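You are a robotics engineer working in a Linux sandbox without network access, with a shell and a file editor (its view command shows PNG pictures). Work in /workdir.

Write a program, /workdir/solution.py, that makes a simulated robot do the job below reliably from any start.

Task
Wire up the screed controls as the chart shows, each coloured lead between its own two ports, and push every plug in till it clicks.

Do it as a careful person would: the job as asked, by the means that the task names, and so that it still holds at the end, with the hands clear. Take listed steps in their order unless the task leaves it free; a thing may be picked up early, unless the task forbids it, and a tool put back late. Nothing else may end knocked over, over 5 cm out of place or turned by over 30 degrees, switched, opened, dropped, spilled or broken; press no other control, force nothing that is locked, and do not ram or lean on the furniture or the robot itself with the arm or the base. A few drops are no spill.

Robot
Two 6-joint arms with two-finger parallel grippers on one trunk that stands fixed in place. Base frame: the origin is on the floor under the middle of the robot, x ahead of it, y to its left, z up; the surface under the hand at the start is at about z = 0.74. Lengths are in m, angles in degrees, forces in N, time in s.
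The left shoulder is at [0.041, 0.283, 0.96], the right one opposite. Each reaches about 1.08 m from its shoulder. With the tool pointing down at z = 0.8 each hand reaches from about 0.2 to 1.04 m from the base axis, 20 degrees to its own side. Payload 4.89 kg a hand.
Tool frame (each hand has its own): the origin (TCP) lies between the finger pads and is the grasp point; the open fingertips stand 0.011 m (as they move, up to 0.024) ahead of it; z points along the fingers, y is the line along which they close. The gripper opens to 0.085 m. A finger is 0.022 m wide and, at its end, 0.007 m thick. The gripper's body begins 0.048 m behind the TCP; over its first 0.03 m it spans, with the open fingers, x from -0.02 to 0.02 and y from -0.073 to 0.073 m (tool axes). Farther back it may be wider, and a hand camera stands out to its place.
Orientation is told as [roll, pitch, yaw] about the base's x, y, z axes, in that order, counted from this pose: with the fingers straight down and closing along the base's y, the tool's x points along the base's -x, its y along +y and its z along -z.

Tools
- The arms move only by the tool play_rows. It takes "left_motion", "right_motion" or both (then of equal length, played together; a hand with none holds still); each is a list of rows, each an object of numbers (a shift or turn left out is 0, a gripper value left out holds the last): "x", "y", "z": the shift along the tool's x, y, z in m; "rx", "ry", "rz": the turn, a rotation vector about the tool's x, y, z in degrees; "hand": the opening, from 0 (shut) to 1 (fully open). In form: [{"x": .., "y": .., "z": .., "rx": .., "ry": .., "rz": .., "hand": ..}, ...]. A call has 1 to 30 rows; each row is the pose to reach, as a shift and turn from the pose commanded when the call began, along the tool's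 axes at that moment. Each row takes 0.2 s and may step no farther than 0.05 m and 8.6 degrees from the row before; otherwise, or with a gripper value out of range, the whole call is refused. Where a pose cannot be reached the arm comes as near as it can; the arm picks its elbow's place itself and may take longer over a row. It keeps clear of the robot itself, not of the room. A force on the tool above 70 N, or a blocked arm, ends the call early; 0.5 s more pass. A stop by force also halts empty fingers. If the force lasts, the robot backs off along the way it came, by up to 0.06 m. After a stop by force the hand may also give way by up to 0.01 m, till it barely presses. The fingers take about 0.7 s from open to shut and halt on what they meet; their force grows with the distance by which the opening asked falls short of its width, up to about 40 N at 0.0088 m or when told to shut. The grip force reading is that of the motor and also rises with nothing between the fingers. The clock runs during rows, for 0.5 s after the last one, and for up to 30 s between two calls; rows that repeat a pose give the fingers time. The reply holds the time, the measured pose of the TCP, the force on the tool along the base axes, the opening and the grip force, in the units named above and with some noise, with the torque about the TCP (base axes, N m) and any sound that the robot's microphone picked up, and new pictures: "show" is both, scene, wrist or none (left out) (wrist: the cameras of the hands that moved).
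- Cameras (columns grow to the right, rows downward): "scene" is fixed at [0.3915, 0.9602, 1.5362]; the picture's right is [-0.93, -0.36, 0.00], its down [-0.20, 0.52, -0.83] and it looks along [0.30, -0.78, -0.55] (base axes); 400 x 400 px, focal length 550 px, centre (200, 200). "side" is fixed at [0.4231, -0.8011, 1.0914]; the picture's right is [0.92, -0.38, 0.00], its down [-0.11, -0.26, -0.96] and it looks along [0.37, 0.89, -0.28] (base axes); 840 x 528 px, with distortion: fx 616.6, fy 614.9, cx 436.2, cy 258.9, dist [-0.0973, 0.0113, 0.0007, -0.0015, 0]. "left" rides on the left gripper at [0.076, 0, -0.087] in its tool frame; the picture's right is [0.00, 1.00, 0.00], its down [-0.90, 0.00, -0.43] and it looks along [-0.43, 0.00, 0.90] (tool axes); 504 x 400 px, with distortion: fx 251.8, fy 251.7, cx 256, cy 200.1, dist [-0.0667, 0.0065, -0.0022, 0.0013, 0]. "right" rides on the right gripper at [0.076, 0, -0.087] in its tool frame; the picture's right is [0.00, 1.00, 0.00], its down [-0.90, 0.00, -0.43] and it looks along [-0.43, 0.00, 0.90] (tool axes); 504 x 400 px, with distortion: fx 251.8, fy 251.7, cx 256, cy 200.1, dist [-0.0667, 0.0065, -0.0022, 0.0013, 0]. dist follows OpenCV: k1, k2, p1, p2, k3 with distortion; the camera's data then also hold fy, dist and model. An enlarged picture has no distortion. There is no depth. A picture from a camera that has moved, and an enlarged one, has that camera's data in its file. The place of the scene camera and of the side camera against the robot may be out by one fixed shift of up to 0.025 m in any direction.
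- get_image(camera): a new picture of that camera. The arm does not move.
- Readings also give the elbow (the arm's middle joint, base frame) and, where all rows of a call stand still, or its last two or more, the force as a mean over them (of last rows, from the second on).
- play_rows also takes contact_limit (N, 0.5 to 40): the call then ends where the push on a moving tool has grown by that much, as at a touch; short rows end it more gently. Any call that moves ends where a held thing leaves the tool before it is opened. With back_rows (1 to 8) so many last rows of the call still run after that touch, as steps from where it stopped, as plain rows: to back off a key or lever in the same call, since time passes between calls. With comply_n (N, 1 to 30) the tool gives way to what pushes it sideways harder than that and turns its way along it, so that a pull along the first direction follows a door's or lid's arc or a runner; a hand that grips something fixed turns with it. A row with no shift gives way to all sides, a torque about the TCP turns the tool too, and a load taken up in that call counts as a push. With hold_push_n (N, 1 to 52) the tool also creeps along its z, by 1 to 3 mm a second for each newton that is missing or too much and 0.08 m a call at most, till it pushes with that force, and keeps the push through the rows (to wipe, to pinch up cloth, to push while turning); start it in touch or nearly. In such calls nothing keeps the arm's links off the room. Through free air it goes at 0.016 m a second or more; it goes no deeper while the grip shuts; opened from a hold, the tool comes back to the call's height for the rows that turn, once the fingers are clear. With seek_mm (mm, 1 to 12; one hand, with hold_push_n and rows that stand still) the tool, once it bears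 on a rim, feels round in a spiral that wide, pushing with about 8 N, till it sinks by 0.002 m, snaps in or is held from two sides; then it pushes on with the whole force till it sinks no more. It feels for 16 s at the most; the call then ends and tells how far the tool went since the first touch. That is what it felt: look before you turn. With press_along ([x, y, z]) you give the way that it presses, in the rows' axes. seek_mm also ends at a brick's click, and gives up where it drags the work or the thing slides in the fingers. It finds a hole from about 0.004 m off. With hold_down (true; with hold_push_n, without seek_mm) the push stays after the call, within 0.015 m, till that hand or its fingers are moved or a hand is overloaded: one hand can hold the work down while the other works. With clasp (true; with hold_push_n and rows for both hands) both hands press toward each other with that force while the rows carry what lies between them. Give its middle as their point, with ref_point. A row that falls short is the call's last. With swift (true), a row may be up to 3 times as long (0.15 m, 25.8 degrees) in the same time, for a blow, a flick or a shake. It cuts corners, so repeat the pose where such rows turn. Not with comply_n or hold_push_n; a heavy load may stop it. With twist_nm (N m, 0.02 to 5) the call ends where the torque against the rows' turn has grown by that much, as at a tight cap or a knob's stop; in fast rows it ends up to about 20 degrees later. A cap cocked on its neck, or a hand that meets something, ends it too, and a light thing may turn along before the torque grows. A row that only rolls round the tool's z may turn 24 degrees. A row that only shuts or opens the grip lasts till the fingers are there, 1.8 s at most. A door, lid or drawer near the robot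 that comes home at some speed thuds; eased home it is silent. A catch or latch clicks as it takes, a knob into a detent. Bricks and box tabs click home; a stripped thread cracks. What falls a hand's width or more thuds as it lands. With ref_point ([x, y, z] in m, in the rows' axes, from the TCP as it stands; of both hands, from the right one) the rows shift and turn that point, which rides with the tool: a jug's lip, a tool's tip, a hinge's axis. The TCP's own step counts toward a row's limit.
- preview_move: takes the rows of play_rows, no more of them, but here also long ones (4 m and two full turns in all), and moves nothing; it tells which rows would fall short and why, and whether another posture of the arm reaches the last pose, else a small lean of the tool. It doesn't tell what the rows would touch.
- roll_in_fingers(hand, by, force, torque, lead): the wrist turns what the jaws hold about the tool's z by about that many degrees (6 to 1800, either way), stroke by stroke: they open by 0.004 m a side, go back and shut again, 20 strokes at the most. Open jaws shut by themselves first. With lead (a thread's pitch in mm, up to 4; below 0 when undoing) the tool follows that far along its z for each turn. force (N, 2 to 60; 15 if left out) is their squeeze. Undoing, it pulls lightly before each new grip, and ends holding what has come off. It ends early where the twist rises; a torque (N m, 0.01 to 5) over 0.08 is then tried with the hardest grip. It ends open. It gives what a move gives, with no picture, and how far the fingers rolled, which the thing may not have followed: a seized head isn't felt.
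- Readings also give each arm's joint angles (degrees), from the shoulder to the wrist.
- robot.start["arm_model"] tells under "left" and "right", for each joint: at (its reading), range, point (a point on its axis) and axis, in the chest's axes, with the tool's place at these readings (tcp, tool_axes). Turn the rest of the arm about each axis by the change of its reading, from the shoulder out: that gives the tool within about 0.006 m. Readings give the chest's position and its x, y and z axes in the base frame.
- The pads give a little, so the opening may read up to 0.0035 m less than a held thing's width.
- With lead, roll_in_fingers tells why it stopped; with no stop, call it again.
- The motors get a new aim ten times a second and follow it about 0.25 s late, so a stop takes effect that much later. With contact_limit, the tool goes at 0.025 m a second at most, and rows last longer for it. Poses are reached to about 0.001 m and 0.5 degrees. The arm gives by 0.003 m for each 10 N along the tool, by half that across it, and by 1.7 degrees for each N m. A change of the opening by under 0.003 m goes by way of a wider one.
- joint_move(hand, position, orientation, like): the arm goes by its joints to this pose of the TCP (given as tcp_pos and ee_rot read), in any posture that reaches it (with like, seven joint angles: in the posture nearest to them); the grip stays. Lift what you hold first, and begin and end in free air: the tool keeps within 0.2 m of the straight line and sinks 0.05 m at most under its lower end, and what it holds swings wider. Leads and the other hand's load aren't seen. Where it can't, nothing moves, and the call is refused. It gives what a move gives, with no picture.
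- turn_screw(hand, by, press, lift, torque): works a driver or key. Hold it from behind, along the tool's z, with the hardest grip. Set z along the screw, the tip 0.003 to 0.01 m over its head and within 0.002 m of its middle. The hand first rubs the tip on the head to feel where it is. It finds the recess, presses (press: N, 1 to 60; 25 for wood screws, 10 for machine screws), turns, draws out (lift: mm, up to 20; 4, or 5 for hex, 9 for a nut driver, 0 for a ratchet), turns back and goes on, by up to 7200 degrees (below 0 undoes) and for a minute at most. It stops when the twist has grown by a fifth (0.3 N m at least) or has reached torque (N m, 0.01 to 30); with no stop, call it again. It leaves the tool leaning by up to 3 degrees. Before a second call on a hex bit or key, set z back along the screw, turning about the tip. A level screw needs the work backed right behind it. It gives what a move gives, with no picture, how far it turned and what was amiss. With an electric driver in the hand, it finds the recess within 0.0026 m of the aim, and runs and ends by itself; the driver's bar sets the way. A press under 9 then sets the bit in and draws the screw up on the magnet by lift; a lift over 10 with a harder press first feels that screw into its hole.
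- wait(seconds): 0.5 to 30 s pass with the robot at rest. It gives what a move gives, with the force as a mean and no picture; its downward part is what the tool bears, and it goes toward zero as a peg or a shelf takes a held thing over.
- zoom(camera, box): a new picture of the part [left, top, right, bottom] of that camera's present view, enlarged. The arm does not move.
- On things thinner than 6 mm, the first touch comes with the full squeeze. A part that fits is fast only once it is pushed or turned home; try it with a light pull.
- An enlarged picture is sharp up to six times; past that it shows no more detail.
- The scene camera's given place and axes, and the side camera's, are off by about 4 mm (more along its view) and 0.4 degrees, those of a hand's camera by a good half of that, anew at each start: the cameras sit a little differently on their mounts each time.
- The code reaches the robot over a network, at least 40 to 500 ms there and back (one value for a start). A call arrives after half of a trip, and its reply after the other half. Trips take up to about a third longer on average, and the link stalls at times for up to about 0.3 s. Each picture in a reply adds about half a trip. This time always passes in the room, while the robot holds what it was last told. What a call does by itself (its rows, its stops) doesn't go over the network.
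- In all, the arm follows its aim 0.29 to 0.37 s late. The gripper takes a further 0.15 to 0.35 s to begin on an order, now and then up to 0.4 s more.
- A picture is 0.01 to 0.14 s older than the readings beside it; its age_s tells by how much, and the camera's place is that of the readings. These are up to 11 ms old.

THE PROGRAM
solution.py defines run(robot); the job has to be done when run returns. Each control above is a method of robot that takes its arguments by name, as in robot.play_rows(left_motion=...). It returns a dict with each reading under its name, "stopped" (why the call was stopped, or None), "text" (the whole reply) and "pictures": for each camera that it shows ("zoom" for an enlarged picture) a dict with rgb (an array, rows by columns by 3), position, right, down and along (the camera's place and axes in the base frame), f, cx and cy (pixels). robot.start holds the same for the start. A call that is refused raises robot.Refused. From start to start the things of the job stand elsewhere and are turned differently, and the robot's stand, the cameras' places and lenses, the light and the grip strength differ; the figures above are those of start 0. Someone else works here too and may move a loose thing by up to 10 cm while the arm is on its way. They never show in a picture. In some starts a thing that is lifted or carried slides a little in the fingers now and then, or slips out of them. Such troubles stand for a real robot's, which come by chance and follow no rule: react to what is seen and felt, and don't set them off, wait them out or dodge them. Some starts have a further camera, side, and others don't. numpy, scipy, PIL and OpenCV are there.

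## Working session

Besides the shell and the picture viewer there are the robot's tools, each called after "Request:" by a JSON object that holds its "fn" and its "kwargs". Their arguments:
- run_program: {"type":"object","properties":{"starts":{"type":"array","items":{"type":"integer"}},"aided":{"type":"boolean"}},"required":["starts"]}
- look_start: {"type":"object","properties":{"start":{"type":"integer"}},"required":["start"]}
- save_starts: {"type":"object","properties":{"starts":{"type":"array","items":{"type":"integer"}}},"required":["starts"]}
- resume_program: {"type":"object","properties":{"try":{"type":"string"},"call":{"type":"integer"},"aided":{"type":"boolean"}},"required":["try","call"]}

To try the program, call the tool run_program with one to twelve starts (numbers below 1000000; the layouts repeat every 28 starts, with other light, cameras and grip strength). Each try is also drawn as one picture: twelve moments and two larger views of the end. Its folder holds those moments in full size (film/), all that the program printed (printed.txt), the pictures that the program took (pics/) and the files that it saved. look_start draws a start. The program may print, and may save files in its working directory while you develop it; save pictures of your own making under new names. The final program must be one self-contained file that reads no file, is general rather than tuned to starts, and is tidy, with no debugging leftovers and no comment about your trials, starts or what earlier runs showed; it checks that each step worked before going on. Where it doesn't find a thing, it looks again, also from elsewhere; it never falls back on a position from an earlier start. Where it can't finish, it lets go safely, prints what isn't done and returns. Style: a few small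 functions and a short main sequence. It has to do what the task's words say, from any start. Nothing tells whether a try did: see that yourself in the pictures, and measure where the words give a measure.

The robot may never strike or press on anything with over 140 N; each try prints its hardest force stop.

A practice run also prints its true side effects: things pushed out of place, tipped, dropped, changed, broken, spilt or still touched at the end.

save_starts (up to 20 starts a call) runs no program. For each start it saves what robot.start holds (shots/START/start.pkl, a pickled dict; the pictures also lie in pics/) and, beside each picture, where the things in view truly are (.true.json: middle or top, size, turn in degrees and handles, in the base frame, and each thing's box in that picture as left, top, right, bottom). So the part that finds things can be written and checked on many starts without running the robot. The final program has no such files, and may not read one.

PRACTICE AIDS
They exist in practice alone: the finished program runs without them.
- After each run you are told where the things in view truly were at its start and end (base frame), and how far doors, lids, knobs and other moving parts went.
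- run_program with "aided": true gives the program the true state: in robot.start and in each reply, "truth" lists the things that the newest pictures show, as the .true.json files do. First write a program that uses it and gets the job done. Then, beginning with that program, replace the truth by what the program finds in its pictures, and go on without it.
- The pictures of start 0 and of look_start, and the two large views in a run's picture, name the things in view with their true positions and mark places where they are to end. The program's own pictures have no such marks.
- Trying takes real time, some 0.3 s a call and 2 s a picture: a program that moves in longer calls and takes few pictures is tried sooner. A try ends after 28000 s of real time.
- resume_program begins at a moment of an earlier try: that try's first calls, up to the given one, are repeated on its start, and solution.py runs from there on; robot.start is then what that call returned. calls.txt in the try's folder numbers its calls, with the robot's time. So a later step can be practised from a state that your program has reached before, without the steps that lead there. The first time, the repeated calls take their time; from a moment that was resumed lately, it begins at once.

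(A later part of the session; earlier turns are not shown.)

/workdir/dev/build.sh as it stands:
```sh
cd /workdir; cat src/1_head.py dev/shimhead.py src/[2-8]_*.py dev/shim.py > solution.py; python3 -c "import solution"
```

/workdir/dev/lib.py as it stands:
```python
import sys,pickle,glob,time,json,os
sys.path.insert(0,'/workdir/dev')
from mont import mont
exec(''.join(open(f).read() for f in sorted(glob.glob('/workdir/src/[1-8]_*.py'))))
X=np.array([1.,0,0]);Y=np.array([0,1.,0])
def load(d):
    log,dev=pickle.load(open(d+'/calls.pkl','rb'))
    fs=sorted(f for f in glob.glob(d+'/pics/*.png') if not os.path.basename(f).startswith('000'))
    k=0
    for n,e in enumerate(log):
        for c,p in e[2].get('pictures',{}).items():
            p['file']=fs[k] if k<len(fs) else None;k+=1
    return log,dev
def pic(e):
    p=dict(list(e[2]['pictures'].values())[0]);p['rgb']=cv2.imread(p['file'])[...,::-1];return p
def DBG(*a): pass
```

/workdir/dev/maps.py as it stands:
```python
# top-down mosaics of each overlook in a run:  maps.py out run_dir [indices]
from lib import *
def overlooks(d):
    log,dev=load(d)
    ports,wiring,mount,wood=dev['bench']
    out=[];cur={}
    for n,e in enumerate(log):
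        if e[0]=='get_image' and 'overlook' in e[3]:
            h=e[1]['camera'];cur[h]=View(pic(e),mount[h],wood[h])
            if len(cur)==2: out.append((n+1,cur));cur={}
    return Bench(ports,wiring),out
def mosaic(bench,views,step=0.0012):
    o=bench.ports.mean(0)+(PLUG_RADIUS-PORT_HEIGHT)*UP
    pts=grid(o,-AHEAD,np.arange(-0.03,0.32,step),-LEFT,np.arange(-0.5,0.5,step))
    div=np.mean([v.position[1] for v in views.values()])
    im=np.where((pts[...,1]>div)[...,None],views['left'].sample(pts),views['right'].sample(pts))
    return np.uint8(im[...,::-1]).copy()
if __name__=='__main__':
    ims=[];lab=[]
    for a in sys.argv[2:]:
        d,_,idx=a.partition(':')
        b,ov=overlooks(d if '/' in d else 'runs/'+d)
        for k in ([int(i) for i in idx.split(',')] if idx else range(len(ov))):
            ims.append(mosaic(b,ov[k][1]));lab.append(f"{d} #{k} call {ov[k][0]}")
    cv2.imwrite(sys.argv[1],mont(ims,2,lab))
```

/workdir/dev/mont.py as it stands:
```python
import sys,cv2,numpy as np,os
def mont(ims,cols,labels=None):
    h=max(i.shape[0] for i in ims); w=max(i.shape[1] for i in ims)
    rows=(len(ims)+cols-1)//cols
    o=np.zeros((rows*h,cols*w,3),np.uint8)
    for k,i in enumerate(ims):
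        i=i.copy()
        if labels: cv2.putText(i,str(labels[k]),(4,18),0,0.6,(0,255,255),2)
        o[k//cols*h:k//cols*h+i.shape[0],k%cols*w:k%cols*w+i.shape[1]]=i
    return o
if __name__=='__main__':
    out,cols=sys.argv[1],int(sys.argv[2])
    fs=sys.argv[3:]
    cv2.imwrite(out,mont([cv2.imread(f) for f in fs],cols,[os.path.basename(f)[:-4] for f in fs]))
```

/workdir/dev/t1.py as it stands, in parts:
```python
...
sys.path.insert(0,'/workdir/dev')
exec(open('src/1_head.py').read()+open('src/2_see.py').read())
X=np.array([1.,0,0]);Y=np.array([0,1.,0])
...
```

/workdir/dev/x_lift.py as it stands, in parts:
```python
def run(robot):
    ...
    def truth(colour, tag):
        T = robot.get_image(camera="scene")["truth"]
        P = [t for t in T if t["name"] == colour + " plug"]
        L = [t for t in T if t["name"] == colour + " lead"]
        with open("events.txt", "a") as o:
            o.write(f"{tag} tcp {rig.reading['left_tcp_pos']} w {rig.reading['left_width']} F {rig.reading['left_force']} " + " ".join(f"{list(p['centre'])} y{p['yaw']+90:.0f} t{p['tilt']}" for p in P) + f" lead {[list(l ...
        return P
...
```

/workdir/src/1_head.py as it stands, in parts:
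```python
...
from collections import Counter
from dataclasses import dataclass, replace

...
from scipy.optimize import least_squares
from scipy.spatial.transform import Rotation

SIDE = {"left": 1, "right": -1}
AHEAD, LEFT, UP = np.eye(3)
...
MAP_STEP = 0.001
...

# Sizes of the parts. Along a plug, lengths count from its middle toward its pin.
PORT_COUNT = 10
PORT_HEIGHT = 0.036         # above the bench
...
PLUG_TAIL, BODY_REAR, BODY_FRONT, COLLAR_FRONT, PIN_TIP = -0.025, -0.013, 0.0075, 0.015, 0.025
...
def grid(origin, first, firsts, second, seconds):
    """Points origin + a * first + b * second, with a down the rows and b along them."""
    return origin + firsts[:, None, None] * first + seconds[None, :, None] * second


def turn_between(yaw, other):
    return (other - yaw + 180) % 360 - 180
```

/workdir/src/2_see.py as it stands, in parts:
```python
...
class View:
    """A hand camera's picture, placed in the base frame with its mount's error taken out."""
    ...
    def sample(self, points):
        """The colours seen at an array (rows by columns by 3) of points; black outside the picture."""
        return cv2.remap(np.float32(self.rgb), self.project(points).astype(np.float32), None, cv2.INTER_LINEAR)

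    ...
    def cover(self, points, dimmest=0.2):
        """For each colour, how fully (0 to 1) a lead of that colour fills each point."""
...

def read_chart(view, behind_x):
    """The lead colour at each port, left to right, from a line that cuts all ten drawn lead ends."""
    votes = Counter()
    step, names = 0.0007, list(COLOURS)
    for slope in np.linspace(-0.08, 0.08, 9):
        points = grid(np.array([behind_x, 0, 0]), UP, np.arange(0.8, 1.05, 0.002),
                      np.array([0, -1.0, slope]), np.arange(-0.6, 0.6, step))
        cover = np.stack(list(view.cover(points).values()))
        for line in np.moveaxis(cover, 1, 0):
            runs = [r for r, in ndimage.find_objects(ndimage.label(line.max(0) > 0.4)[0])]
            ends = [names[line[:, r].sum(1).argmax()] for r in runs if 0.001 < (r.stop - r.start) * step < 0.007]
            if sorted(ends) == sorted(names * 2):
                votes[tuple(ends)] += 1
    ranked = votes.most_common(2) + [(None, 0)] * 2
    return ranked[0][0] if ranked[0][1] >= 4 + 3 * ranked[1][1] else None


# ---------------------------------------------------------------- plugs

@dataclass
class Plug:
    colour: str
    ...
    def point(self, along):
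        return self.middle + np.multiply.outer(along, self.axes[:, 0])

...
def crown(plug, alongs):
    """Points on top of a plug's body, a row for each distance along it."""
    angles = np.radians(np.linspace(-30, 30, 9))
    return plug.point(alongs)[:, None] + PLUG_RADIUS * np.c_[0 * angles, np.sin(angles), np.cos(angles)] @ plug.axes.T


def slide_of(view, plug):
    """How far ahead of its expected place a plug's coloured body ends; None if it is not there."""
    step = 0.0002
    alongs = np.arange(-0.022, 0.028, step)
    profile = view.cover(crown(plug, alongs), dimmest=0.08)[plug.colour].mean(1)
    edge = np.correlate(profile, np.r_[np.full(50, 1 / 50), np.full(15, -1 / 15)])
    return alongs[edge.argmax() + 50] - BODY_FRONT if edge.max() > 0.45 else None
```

```bash
cd /workdir && grep -B6 -A6 "harder" runs/009_start*/events.txt | cut -c10-200; python3 - <<'E'
import sys; sys.path.insert(0,'dev')
from lib import *
log,dev=load('runs/009_start8')
zs=[e for e in log if e[0]=='zoom']
print([(e[1],pic(e)['rgb'].shape) for e in zs[:3]])
cv2.imwrite('/tmp/m.png',mont([cv2.resize(pic(e)['rgb'][::-1,::-1,::-1],None,fx=1,fy=1) for e in zs[:6]],2))
E
```

```text
start5/events.txt-224 t339.9 ease left -0.4771 0.0002
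start5/events.txt-229 t346.0 step green [869.7,263.7] yaw -24 sc 0.91 -> 1 | loose rbg seated [0, 2, 4, 5, 7, 8, 9] 
start5/events.txt-231 t350.0 grasp [-11.,0.,25.,1.5] cost 0.18 sc 0.96 err [2.5,1.1,1.3] yaw 2 tilt 90
start5/events.txt-238 t361.7 hold l lean 0 w 0.0151 slide -18.9 true [-2.3,-0.3,-0.3] tilt 90
start5/events.txt-242 t366.9 hold l lean 0 w 0.0144 slide 14.9 true [12.5,-0.4,2.7] tilt 111
start5/events.txt-246 t374.3 push missing 2.6 [] F [-1.0, 0.4, -0.5] rot [0.0, 0.8, -0.1]  the force on the tool changed by as much as 
start5/events.txt:247 t376.8 harder missing -5.8 [] F [-11.3, -0.3, -3.5] rot [0.0, 1.3, -0.1] 
start5/events.txt-250 t380.4 hold l lean 0 w 0.0144 slide -7.1 true [-9.1,0.5,6.6] tilt 140
start5/events.txt-253 t387.0 push missing -4.3 [] F [-8.8, 0.1, -1.4] rot [0.1, 0.2, -0.2] 
start5/events.txt:254 t388.9 harder missing -4.9 [] F [-1.2, 0.1, 0.7] rot [0.1, 0.1, 0.0] the force on the tool changed by as much as w
start5/events.txt-263 t403.8 step green [766.8,289.4] yaw 12 sc 0.73 -> 1 | loose rbg seated [0, 2, 4, 5, 7, 8, 9] 
start5/events.txt-265 t407.6 grasp [-3.,0.,30.,1.5] cost 0.00 sc 0.95 err [1.5,0.5,0.3] yaw 1 tilt 90
start5/events.txt-275 t422.8 hold l lean 0 w 0.0145 slide -5.5 true [-5.2,0.4,-1.3] tilt 92
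start5/events.txt-279 t428.4 hold l lean 0 w 0.0145 slide 0.1 true [-0.,0.1,-1.7] tilt 91
start5/events.txt-282 t434.8 push missing 0.8 ['snap'] F [-0.7, 0.1, 0.7] rot [-0.1, 0.4, -0.2]  the force on the tool changed by as much as 
start5/events.txt-287 t441.9 ease left 0.0504 0.0002
[({'camera': 'left', 'box': [138, 153, 384, 227]}, (396, 504, 3)), ({'camera': 'right', 'box': [234, 161, 442, 230]}, (396, 504, 3)), ({'camera': 'left', 'box': [185, 150, 453, 227]}, (396, 504, 3))]
```

View /tmp/m.png

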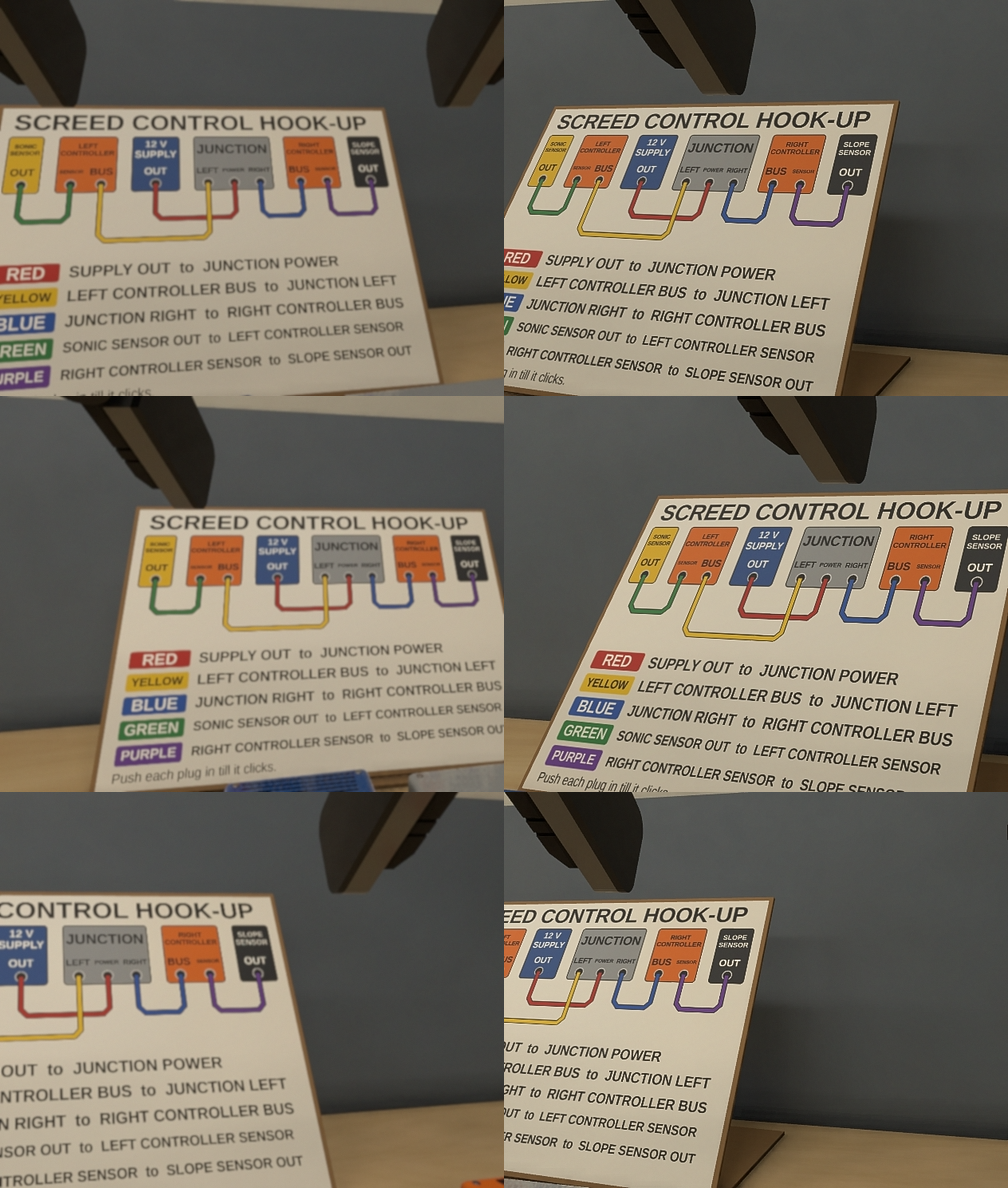

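```bash
cd /workdir && python3 - <<'E'
import re
s=open('src/2_see.py').read()
a=s.index('def read_chart'); b=s.index('# ---------------------------------------------------------------- plugs')
s=s[:a]+'''def read_chart(view, behind_x):
    """The lead colour at each port, left to right, from a line that cuts all ten drawn lead ends."""
    votes = Counter()
    step, names = 0.0007, list(INKS)
    for slope in np.linspace(-0.08, 0.08, 9):
        seen = view.sample(grid(np.array([behind_x, 0, 0]), UP, np.arange(0.8, 1.05, 0.002),
                                np.array([0, -1.0, slope]), np.arange(-0.6, 0.6, step))) + 1
        paper = cv2.morphologyEx(seen, cv2.MORPH_CLOSE, np.ones((1, 21)))
        for line in seen / paper:
            runs = [run for run, in ndimage.find_objects(ndimage.label(np.ptp(line, axis=1) > 0.14)[0])]
            marks = [line[run].mean(0) for run in runs if 0.001 < (run.stop - run.start) * step < 0.007]
            if len(marks) == PORT_COUNT:
                hues = cv2.cvtColor(np.float32([marks]), cv2.COLOR_RGB2HSV)[0, :, 0]
                ends = [min(names, key=lambda name: abs(turn_between(INKS[name], hue))) for hue in hues]
                if sorted(ends) == sorted(names * 2):
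                    votes[tuple(ends)] += 1
    ranked = votes.most_common(2) + [(None, 0)] * 2
    return ranked[0][0] if ranked[0][1] >= 4 + 3 * ranked[1][1] else None


'''+s[b:]
open('src/2_see.py','w').write(s)
s=open('src/1_head.py').read()
s=s.replace('''
# Sizes of the parts.''','''# Hue of each lead as the chart draws it, measured against its paper.
INKS = {"red": 0, "yellow": 50, "green": 140, "blue": 220, "purple": 275}

# Sizes of the parts.''')
open('src/1_head.py','w').write(s)
E
python3 - <<'E'
import sys; sys.path.insert(0,'/workdir/dev')
from lib import *
import lib
for d in sorted(glob.glob('/workdir/runs/009_*')):
    log,dev=load(d)
    zs=[e for e in log if e[0]=='zoom' and 'find_wiring' in e[3]]
    t=time.time()
    print(d[-8:],[''.join(c[0] for c in (read_chart(View(pic(e)),1.15) or ['-'])) for e in zs],round(time.time()-t,1))
ims=[];lab=[]
for d in sorted(glob.glob('/workdir/runs/009_*')):
    log,dev=load(d)
    for l in dev['events']:
        w=l.split()
        if w[2]=='hold' and w[9]!='None':
            true=float(w[11].strip('[').split(',')[0]); sl=float(w[9])
            if abs(true-sl)>2.2:
                print(d[-8:],l); ims.append(cv2.resize(pic(log[int(w[0])-1])['rgb'][...,::-1],None,fx=.6,fy=.6)); lab.append(f"{d[-2:]} {w[0]} {sl-true:.1f}")
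cv2.imwrite('/tmp/m.png',mont(ims[:15],5,lab))
E
```

```text
9_start0 ['-'] 0.4
9_start1 ['-'] 0.4
_start12 ['ggyryrbbpp'] 0.3
_start15 ['-'] 0.4
_start17 ['-'] 0.4
9_start3 ['-'] 0.4
9_start5 ['-'] 0.3
9_start6 ['ggyryrbbpp'] 0.4
9_start7 ['-'] 0.4
9_start8 ['ggyryrbbpp', '-', 'ggyryrbbpp', 'ggyryrbbpp', '-', '-', 'ggyryrbbpp', '-', 'ggyryrbbpp', 'ggyryrbbpp', '-', '-', 'ggyryrbbpp', '-', 'ggyryrbbpp', 'ggyryrbbpp', '-', '-'] 6.2
9_start0 114 t170.2 hold l lean 0 w 0.0148 slide -5.7 true [0.7,0.4,-0.5] tilt 90
9_start0 191 t289.4 hold l lean 0 w 0.0147 slide -3.1 true [0.1,-0.1,0.2] tilt 90
9_start1 190 t316.5 hold l lean 0 w 0.0147 slide -7.3 true [0.5,-0.6,-0.7] tilt 90
9_start1 245 t415.2 hold l lean 0 w 0.0148 slide -2.3 true [0.5,-0.3,0.1] tilt 90
_start12 60 t90.4 hold l lean 0 w 0.0149 slide -5.1 true [0.4,0.1,-0.2] tilt 91
_start12 168 t264.3 hold l lean 0 w 0.0145 slide -5.7 true [0.8,-0.2,-0.8] tilt 90
_start17 58 t82.3 hold l lean 0 w 0.0147 slide -4.9 true [0.7,-0.2,-0.2] tilt 90
_start17 246 t370.3 hold l lean 0 w 0.0146 slide 1.1 true [-5.5,0.3,8.8] tilt 80
9_start3 57 t75.4 hold l lean 0 w 0.0148 slide -5.1 true [1.1,0.5,-0.8] tilt 91
9_start3 85 t117.1 hold l lean 0 w 0.0148 slide -6.3 true [0.1,0.1,0.3] tilt 90
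9_start5 238 t361.7 hold l lean 0 w 0.0151 slide -18.9 true [-2.3,-0.3,-0.3] tilt 90
9_start5 242 t366.9 hold l lean 0 w 0.0144 slide 14.9 true [12.5,-0.4,2.7] tilt 111
9_start6 256 t382.0 hold l lean 0 w 0.0147 slide -8.3 true [0.6,-0.4,-0.2] tilt 90
9_start6 281 t420.8 hold l lean 0 w 0.0145 slide -13.1 true [1.1,-0.3,-0.3] tilt 89
9_start7 138 t207.3 hold l lean 0 w 0.0148 slide -8.7 true [-0.4,-0.3,0.2] tilt 91
9_start7 200 t304.1 hold l lean 0 w 0.0147 slide -7.7 true [0.1,-0.3,-0.2] tilt 89
```

View /tmp/m.png

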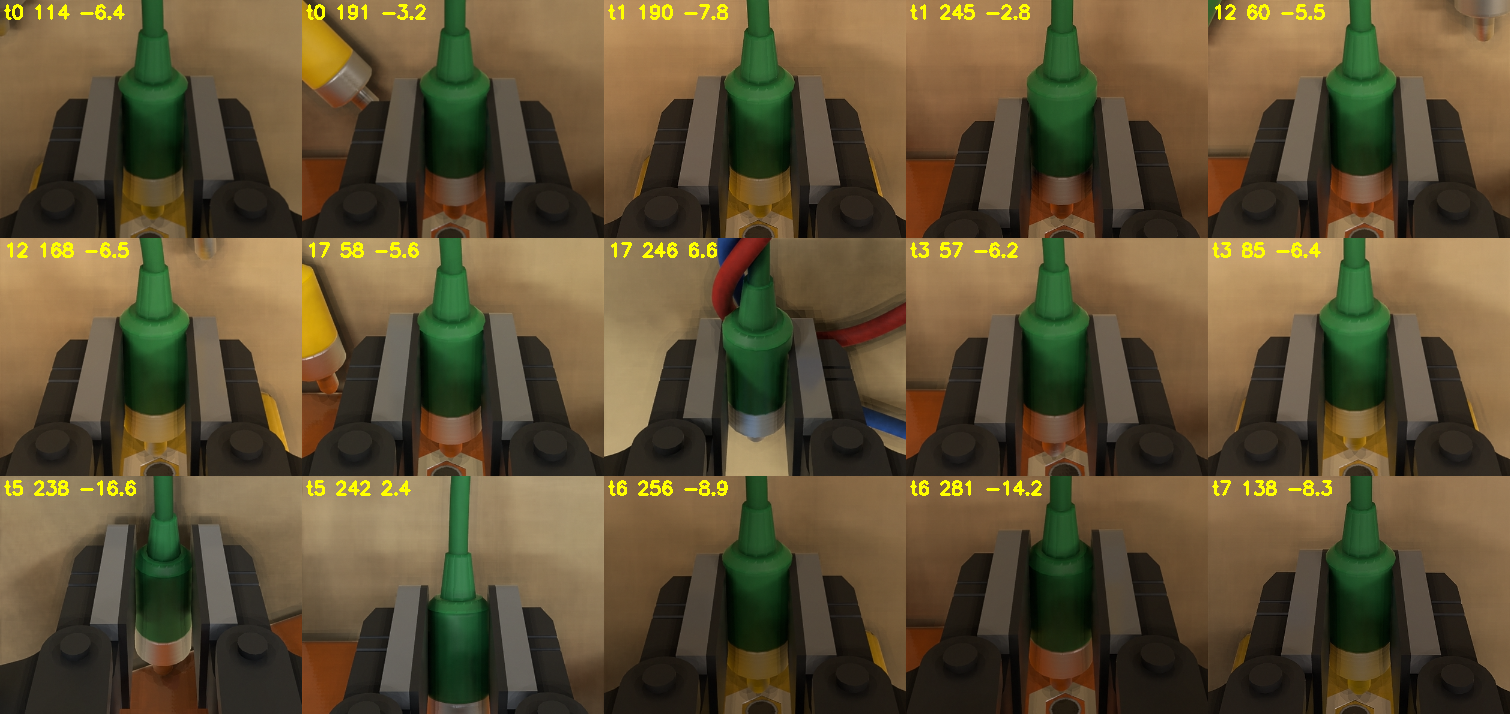

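```bash
cd /workdir && cat > dev/t5.py <<'E'
from lib import *
ims=[]
for d in ['009_start0','009_start1','009_start15','009_start17']:
    log,dev=load('runs/'+d)
    e=[e for e in log if e[0]=='zoom' and 'find_wiring' in e[3]][0]
    view=View(pic(e));step=0.0007
    seen = view.sample(grid(np.array([1.15, 0, 0]), UP, np.arange(0.8, 1.05, 0.002), np.array([0, -1.0, 0]), np.arange(-0.6, 0.6, step))) + 1
    paper = cv2.morphologyEx(seen, cv2.MORPH_CLOSE, np.ones((1, 21)))
    r=seen/paper
    im=np.uint8(r[...,::-1]*255).copy()
    ims.append(im[::-1]); m=np.ptp(r,axis=2)>0.14; ims.append(np.uint8(np.dstack([m]*3)*255)[::-1])
cv2.imwrite('/tmp/m.png',mont(ims,1))
E
python3 dev/t5.py
```

```text
(no output)
```

View /tmp/m.png

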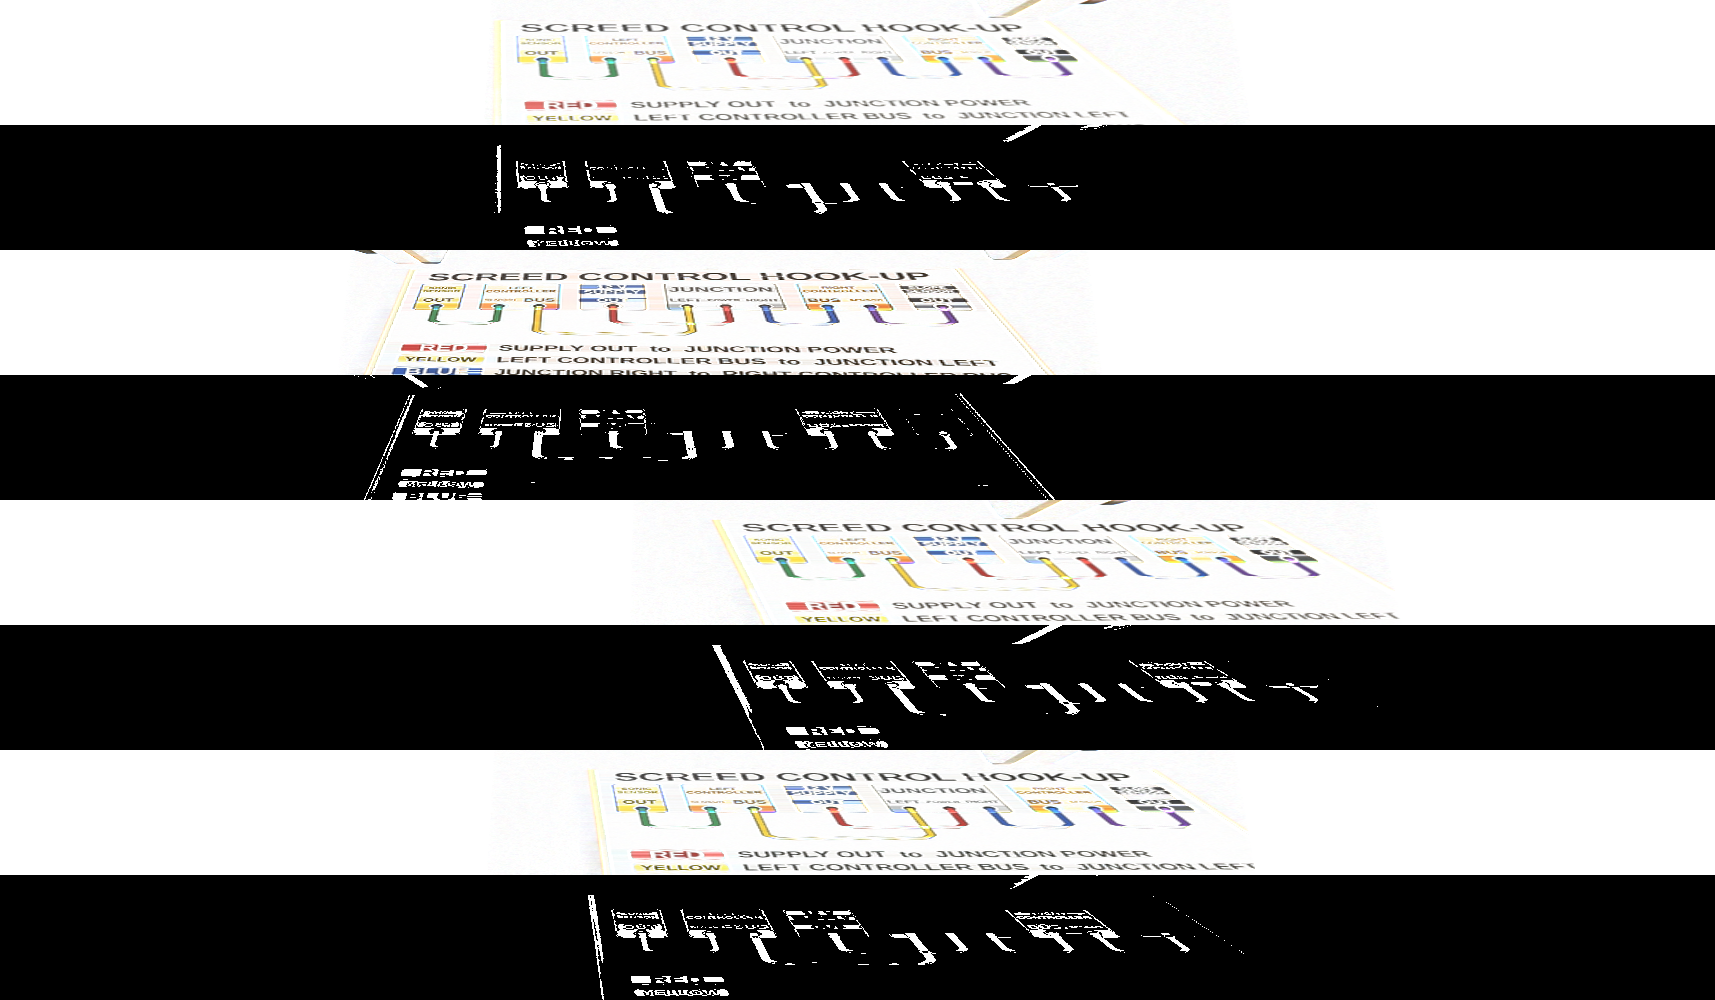

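```bash
cd /workdir && python3 - <<'E'
s=open('src/2_see.py').read()
s=s.replace('''        for line in seen / paper:
            runs = [run for run, in ndimage.find_objects(ndimage.label(np.ptp(line, axis=1) > 0.14)[0])]
''','''        light = paper.sum(-1)
        on_sheet = cv2.erode(light, np.ones((1, 15))) > 0.7 * light.max(1, keepdims=True)
        for line, inked in zip(seen / paper, on_sheet & (np.ptp(seen / paper, axis=-1) > 0.14)):
            runs = [run for run, in ndimage.find_objects(ndimage.label(inked)[0])]
''')
a=s.index('def slide_of')
s=s[:a]+'''def slide_of(view, plug):
    """How far ahead of its expected place a plug's coloured body ends at the collar; None if it is not there."""
    step = 0.0002
    alongs = np.arange(-0.030, 0.028, step)
    points = crown(plug, alongs)
    own = view.cover(points, dimmest=0.06)[plug.colour].mean(1)
    shade = np.log(view.sample(points).mean(1) + 5)
    jump = np.linalg.norm(np.roll(shade, -4, 0) - np.roll(shade, 4, 0), axis=1)
    behind = np.convolve(own, np.full(90, 1 / 90))[:len(own)]
    ahead = np.convolve(own[::-1], np.r_[np.zeros(3), np.full(15, 1 / 15)])[:len(own)][::-1]
    score = (jump * np.maximum(behind - ahead, 0))[50:-10]
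    return alongs[50 + score.argmax()] - BODY_FRONT if score.max() > 0.1 else None
'''
open('src/2_see.py','w').write(s)
E
cat > dev/t6.py <<'E'
from lib import *
import collections
if len(sys.argv)<2:
  for d in sorted(glob.glob('/workdir/runs/009_*')):
    log,dev=load(d)
    zs=[e for e in log if e[0]=='zoom' and 'find_wiring' in e[3]][:6]
    print(d[-8:],[''.join(c[0] for c in (read_chart(View(pic(e)),1.15) or ['-'])) for e in zs])
errs=collections.defaultdict(list);ims=[];lab=[]
for d in sorted(sum([glob.glob(f'/workdir/runs/{a}_*') for a in (sys.argv[1:] or ['009'])],[])):
    log,dev=load(d)
    if 'bench' not in dev: continue
    ports,wiring,mount,wood=dev['bench'];colour=None
    for l in dev['events']:
        w=l.split()
        if w[2]=='step': colour=w[3]
        if w[2]=='hold':
            e=log[int(w[0])-1];h=e[1]['camera'];r=e[2]
            tcp=np.array(r[h+'_tcp_pos']) if h+'_tcp_pos' in r else None
            T=[t for t in r['truth'] if t['name']==colour+' plug']
            if not T: continue
            t=min(T,key=lambda t:np.linalg.norm(t['centre']-tcp))
            yaw=r[h+'_ee_rot'][2]
            p=Plug(colour,np.array(t['centre']),yaw)
            for off in (0,):
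                s=slide_of(View(pic(e),mount[h],wood[h]),replace(p,middle=p.point(-off)))
                err=np.nan if s is None else (s-off)*1e3
                errs[colour].append(err)
                if not abs(err)<2: print(d[-8:],l,err); ims.append(cv2.resize(pic(e)['rgb'][...,::-1],None,fx=.6,fy=.6)); lab.append(f"{d[-2:]} {w[0]} {err:.1f}")
for c,v in errs.items(): print(c,len(v),np.nanmean(v).round(2),np.nanstd(v).round(2))
if ims: cv2.imwrite('/tmp/m.png',mont(ims[:15],5,lab))
E
python3 dev/t6.py
```

```text
9_start0 ['ggyryrbbpp']
9_start1 ['ggyryrbbpp']
_start12 ['ggyryrbbpp']
_start15 ['ggyryrbbpp']
_start17 ['ggyryrbbpp']
9_start3 ['ggyryrbbpp']
9_start5 ['-']
9_start6 ['ggyryrbbpp']
9_start7 ['ggyryrbbpp']
9_start8 ['ggyryrbbpp', 'ggyryrbbpp', 'ggyryrbbpp', 'ggyryrbbpp', '-', '-']Traceback (most recent call last):
  File "/workdir/dev/t6.py", line 21, in <module>
    t=min(T,key=lambda t:np.linalg.norm(t['centre']-tcp))
  File "/workdir/dev/t6.py", line 21, in <lambda>
    t=min(T,key=lambda t:np.linalg.norm(t['centre']-tcp))
                                        ~~~~~~~~~~~^~~~
TypeError: unsupported operand type(s) for -: 'list' and 'NoneType'
```

```bash
cd /workdir && python3 - <<'E'
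s=open('dev/t6.py').read()
s=s.replace("h=e[1]['camera'];r=e[2]","h=e[1]['camera'];r={**[x[2] for x in log[:int(w[0])] if x[0]=='play_rows'][-1],'truth':e[2]['truth']}")
open('dev/t6.py','w').write(s)
E
python3 dev/t6.py 009; python3 - <<'E'
import sys; sys.path.insert(0,'/workdir/dev')
from lib import *
log,dev=load('/workdir/runs/009_start5')
e=[e for e in log if e[0]=='zoom' and 'find_wiring' in e[3]][0]
cv2.imwrite('/tmp/m2.png',pic(e)['rgb'][::-1,::-1,::-1])
print(e[2].keys())
E
```

```text
_start17 280 t440.9 hold l lean 0 w 0.0062 slide -4.5 true [-3.7,0.,2.4] tilt 80 -3.5000000000002043
_start17 301 t481.0 hold l lean 0 w 0.0062 slide -4.1 true [-4.2,0.2,2.4] tilt 80 -2.3000000000002117
_start17 321 t519.6 hold l lean 0 w 0.0062 slide -3.9 true [-3.8,-0.5,2.3] tilt 80 -2.7000000000002093
9_start5 242 t366.9 hold l lean 0 w 0.0144 slide 14.9 true [12.5,-0.4,2.7] tilt 111 2.899999999999757
9_start5 250 t380.4 hold l lean 0 w 0.0144 slide -7.1 true [-9.1,0.5,6.6] tilt 140 -3.900000000000202
red 30 -0.45 0.62
purple 36 -0.46 0.52
green 38 -0.73 1.18
yellow 28 -0.59 0.86
blue 28 -0.46 0.64
dict_keys(['stopped', 'text', '2.17 times; it has an f, cx and cy of its own', 'truth', 'pictures'])
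```

View /tmp/m2.png

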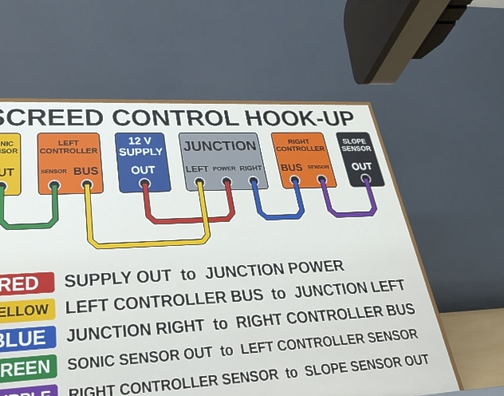

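```bash
cd /workdir && cat >> src/2_see.py <<'E'


def lying_on(cover):
    """Pairs (upper, lower) of colours: in a map, the upper lead fills a break in the lower one."""
    pairs = set()
    for lower, part in cover.items():
        labels, count = ndimage.label(part > 0.3, np.ones((3, 3)))
        pieces = [piece for piece in (np.argwhere(labels == k + 1) for k in range(count)) if len(piece) > 20]
        for one, other in combinations(pieces, 2):
            gaps, nearest = cKDTree(one).query(other)
            if gaps.min() * MAP_STEP < 0.035:
                across = np.linspace(other[gaps.argmin()], one[nearest[gaps.argmin()]], 30).round().astype(int)
                pairs |= {(upper, lower) for upper in cover if upper != lower and cover[upper][tuple(across.T)].max() > 0.6}
    return pairs
E
sed -i 's/^from dataclasses import dataclass, replace/from dataclasses import dataclass, replace\nfrom itertools import combinations/; s/^from scipy.spatial.transform/from scipy.spatial import cKDTree\nfrom scipy.spatial.transform/' src/1_head.py
cat > dev/t7.py <<'E'
from maps import *
ims=[];lab=[]
for d in sorted(glob.glob('/workdir/runs/009_*')):
    try: b,ov=overlooks(d)
    except KeyError: continue
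    views=ov[0][1]
    o=b.ports.mean(0)+(0.003-PORT_HEIGHT)*UP
    points = grid(o, AHEAD, np.arange(-0.34, 0, MAP_STEP), LEFT, np.arange(-0.62, 0.62, MAP_STEP))
    divide = np.mean([view.position[1] for view in views.values()])
    res=[]
    for hand,view in views.items():
        own=SIDE[hand]*(points[...,1]-divide)
        cover={c:p*(own>-0.08) for c,p in view.cover(points).items()}
        res.append(sorted(u[0]+'>'+l[0] for u,l in lying_on(cover)))
    ims.append(mosaic(b,views,0.001));lab.append(d[-7:]+str(res))
cv2.imwrite('/tmp/m.png',mont(ims,2,lab))
E
python3 dev/t7.py
```

```text
(no output)
```

View /tmp/m.png

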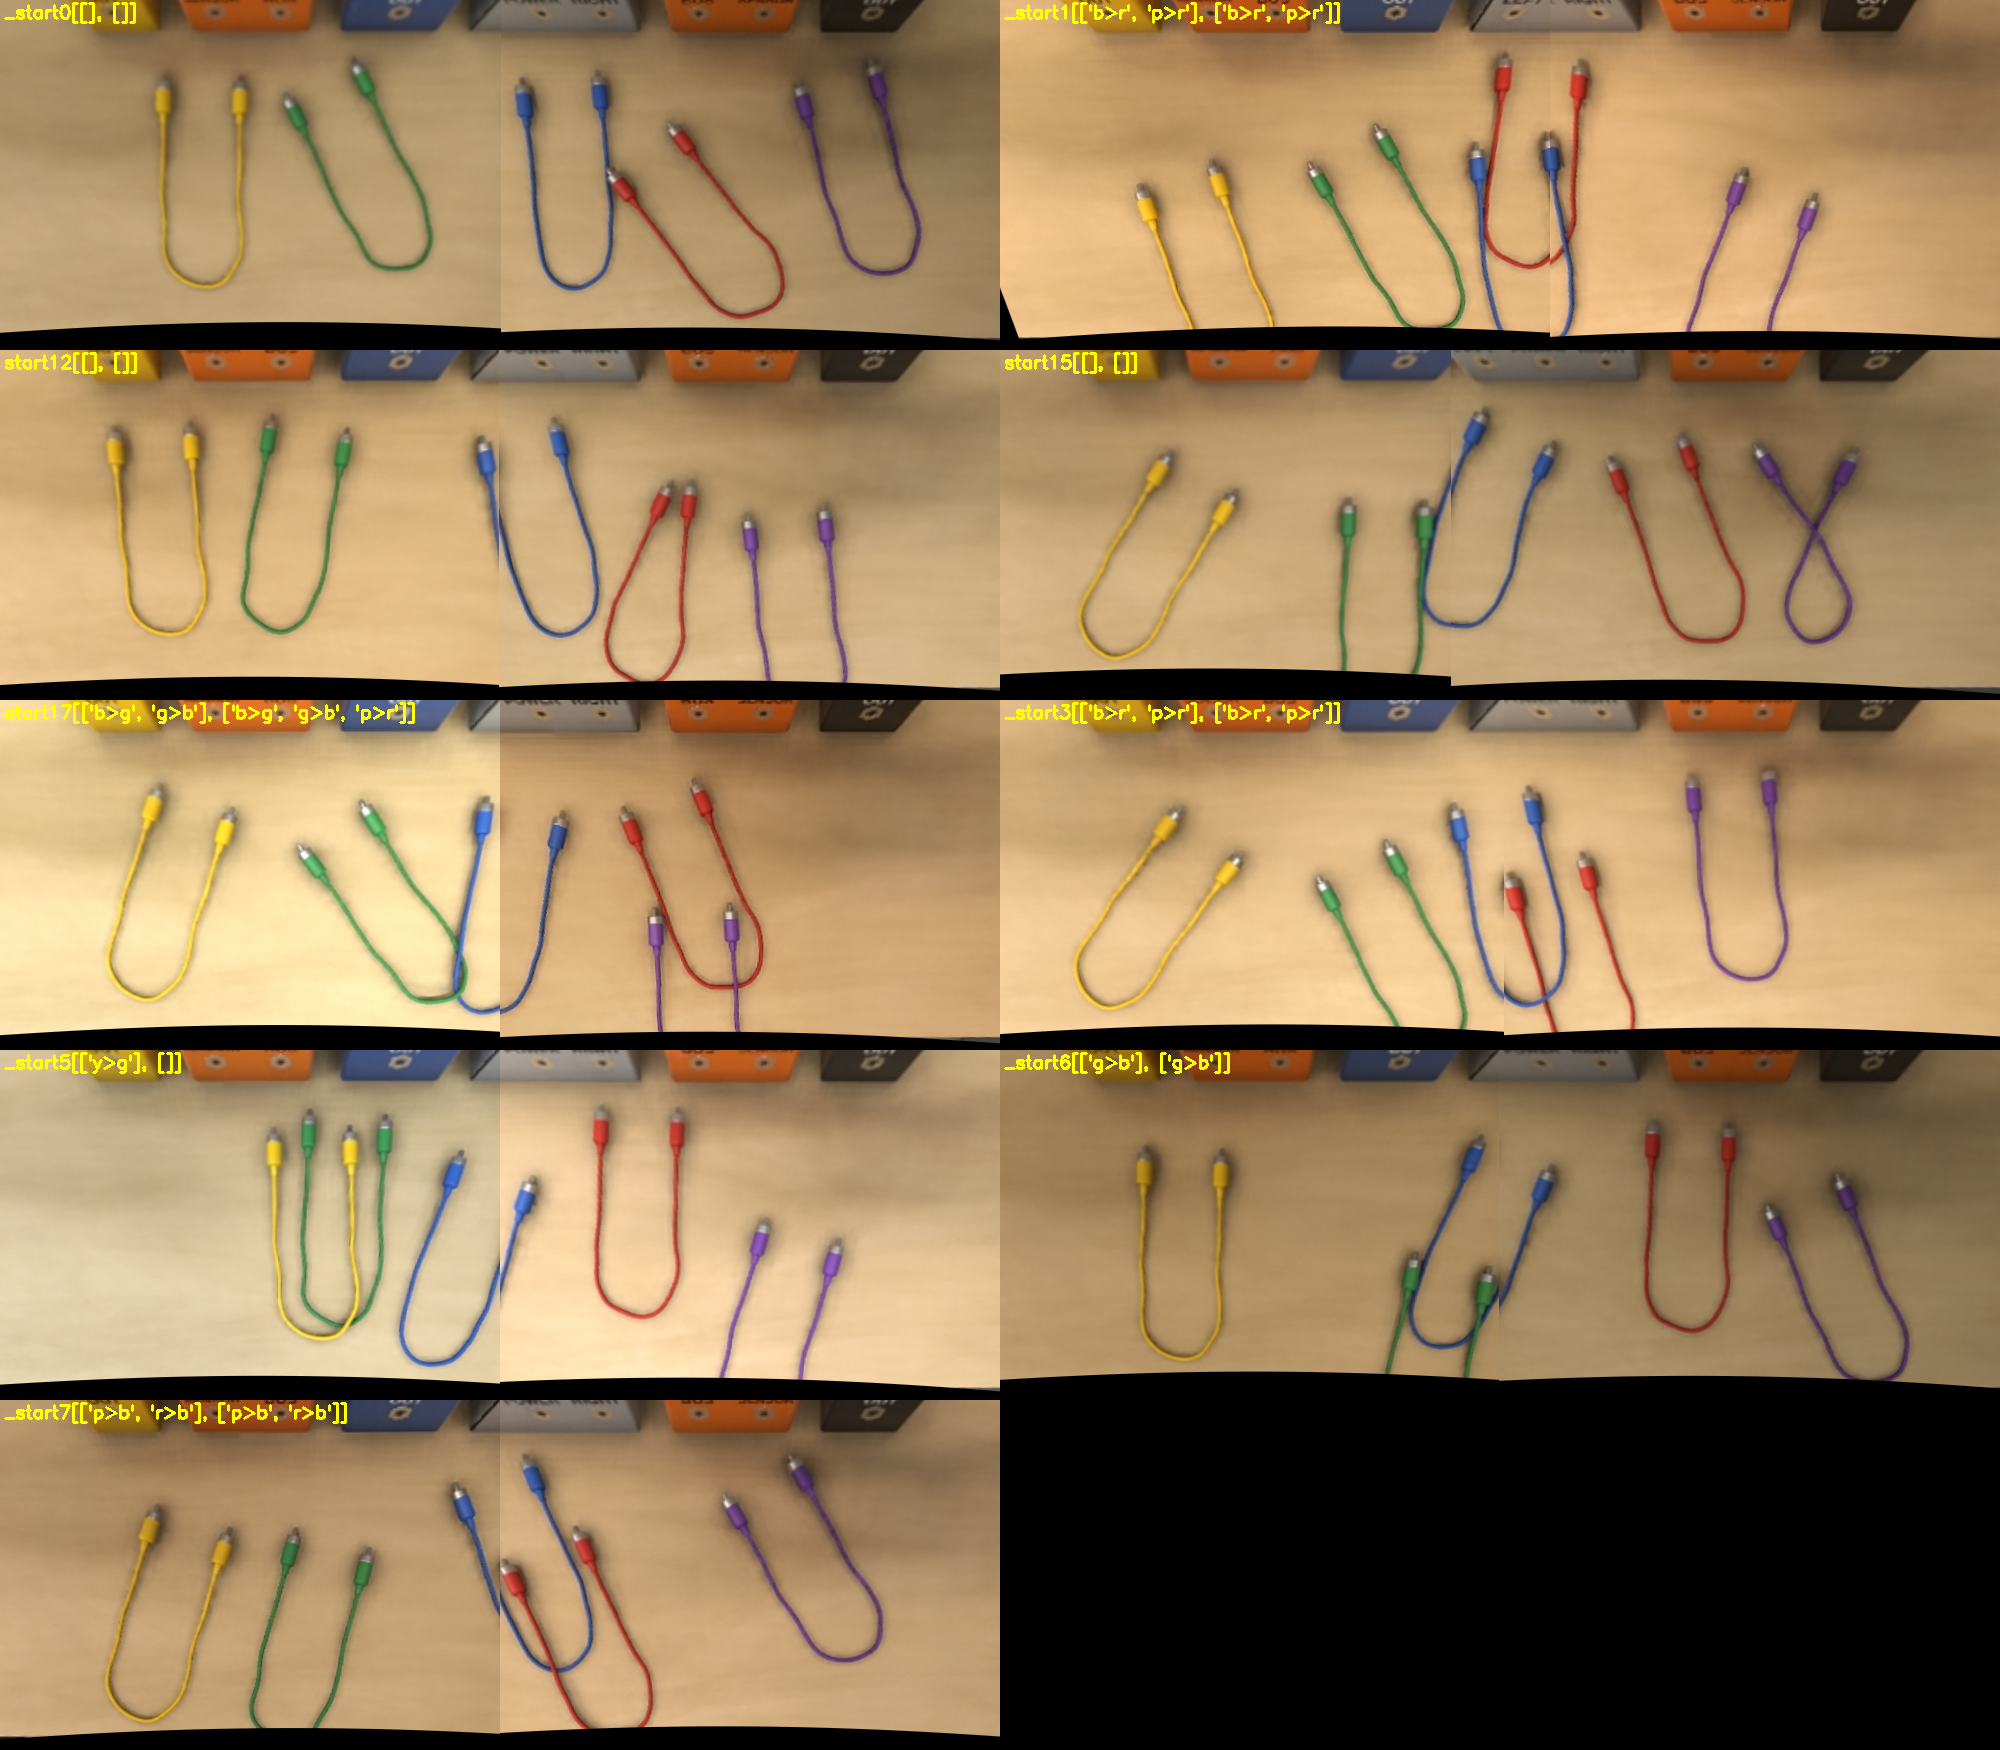

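```bash
cd /workdir && python3 - <<'E'
s=open('src/2_see.py').read()
a=s.index('def lying_on')
s=s[:a]+'''def pieces_of(cover):
    """The connected stretches in one colour's map, each as an array of (row, column), without specks."""
    labels, _ = ndimage.label(cover > 0.3, np.ones((3, 3)))
    cells = ndimage.value_indices(labels, ignore_value=0).values()
    return [np.transpose(piece) for piece in cells if cover[piece].sum() > 30]


def lying_on(cover):
    """Pairs (upper, lower) of colours: in a map, the upper lead fills a break in the lower one."""
    pieces = {colour: pieces_of(part) for colour, part in cover.items()}
    leads = {colour: cKDTree(np.concatenate(found)) for colour, found in pieces.items() if found}
    pairs = set()
    for lower in leads:
        for one, other in combinations(pieces[lower], 2):
            gaps, nearest = cKDTree(one).query(other)
            if gaps.min() * MAP_STEP < 0.035:
                across = np.linspace(other[gaps.argmin()], one[nearest[gaps.argmin()]], 9)[3:-3]
                pairs |= {(upper, lower) for upper in leads if upper != lower and leads[upper].query(across)[0].min() < 1}
    return pairs
'''
open('src/2_see.py','w').write(s)
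E
cat > dev/t4.py <<'E'
from lib import *
ims=[];lab=[]
for s in range(28):
    st=pickle.load(open(f'shots/{s}/start.pkl','rb'))
    pts=grid(np.array([0,0,0.743]),-AHEAD,np.arange(-0.87,-0.5,0.001),-LEFT,np.arange(-0.55,0.55,0.001))
    res=[];best=None
    for h in SIDE:
        v=View(st['pictures'][h]); seen=v.sample(pts[20:260]).reshape(-1,3); v.wood=np.median(seen[seen.min(1)>50],0)
        c=v.cover(pts); own=abs(pts[...,1]-v.position[1])<0.42
        r=lying_on({k:p*own for k,p in c.items()})
        res.append(sorted(u[0]+'>'+l[0] for u,l in r))
    print(s,res)
E
python3 dev/t4.py
```

```text
0 [[], []]
1 [['b>r'], ['b>r']]
2 [[], []]
3 [['b>r'], ['b>r']]
4 [[], []]
5 [['y>g'], []]
6 [['g>b'], ['g>b']]
7 [['r>b'], ['r>b']]
8 [[], ['b>r']]
9 [[], []]
10 [[], ['g>b']]
11 [[], []]
12 [[], []]
13 [[], []]
14 [[], ['r>b']]
15 [[], []]
16 [['p>r'], ['p>r']]
17 [['b>g', 'g>b'], ['b>g', 'p>r']]
18 [[], ['r>b']]
19 [[], ['g>b']]
20 [['g>b'], ['g>b']]
21 [[], []]
22 [[], []]
23 [[], []]
24 [[], []]
25 [[], []]
26 [[], []]
27 [[], []]
```

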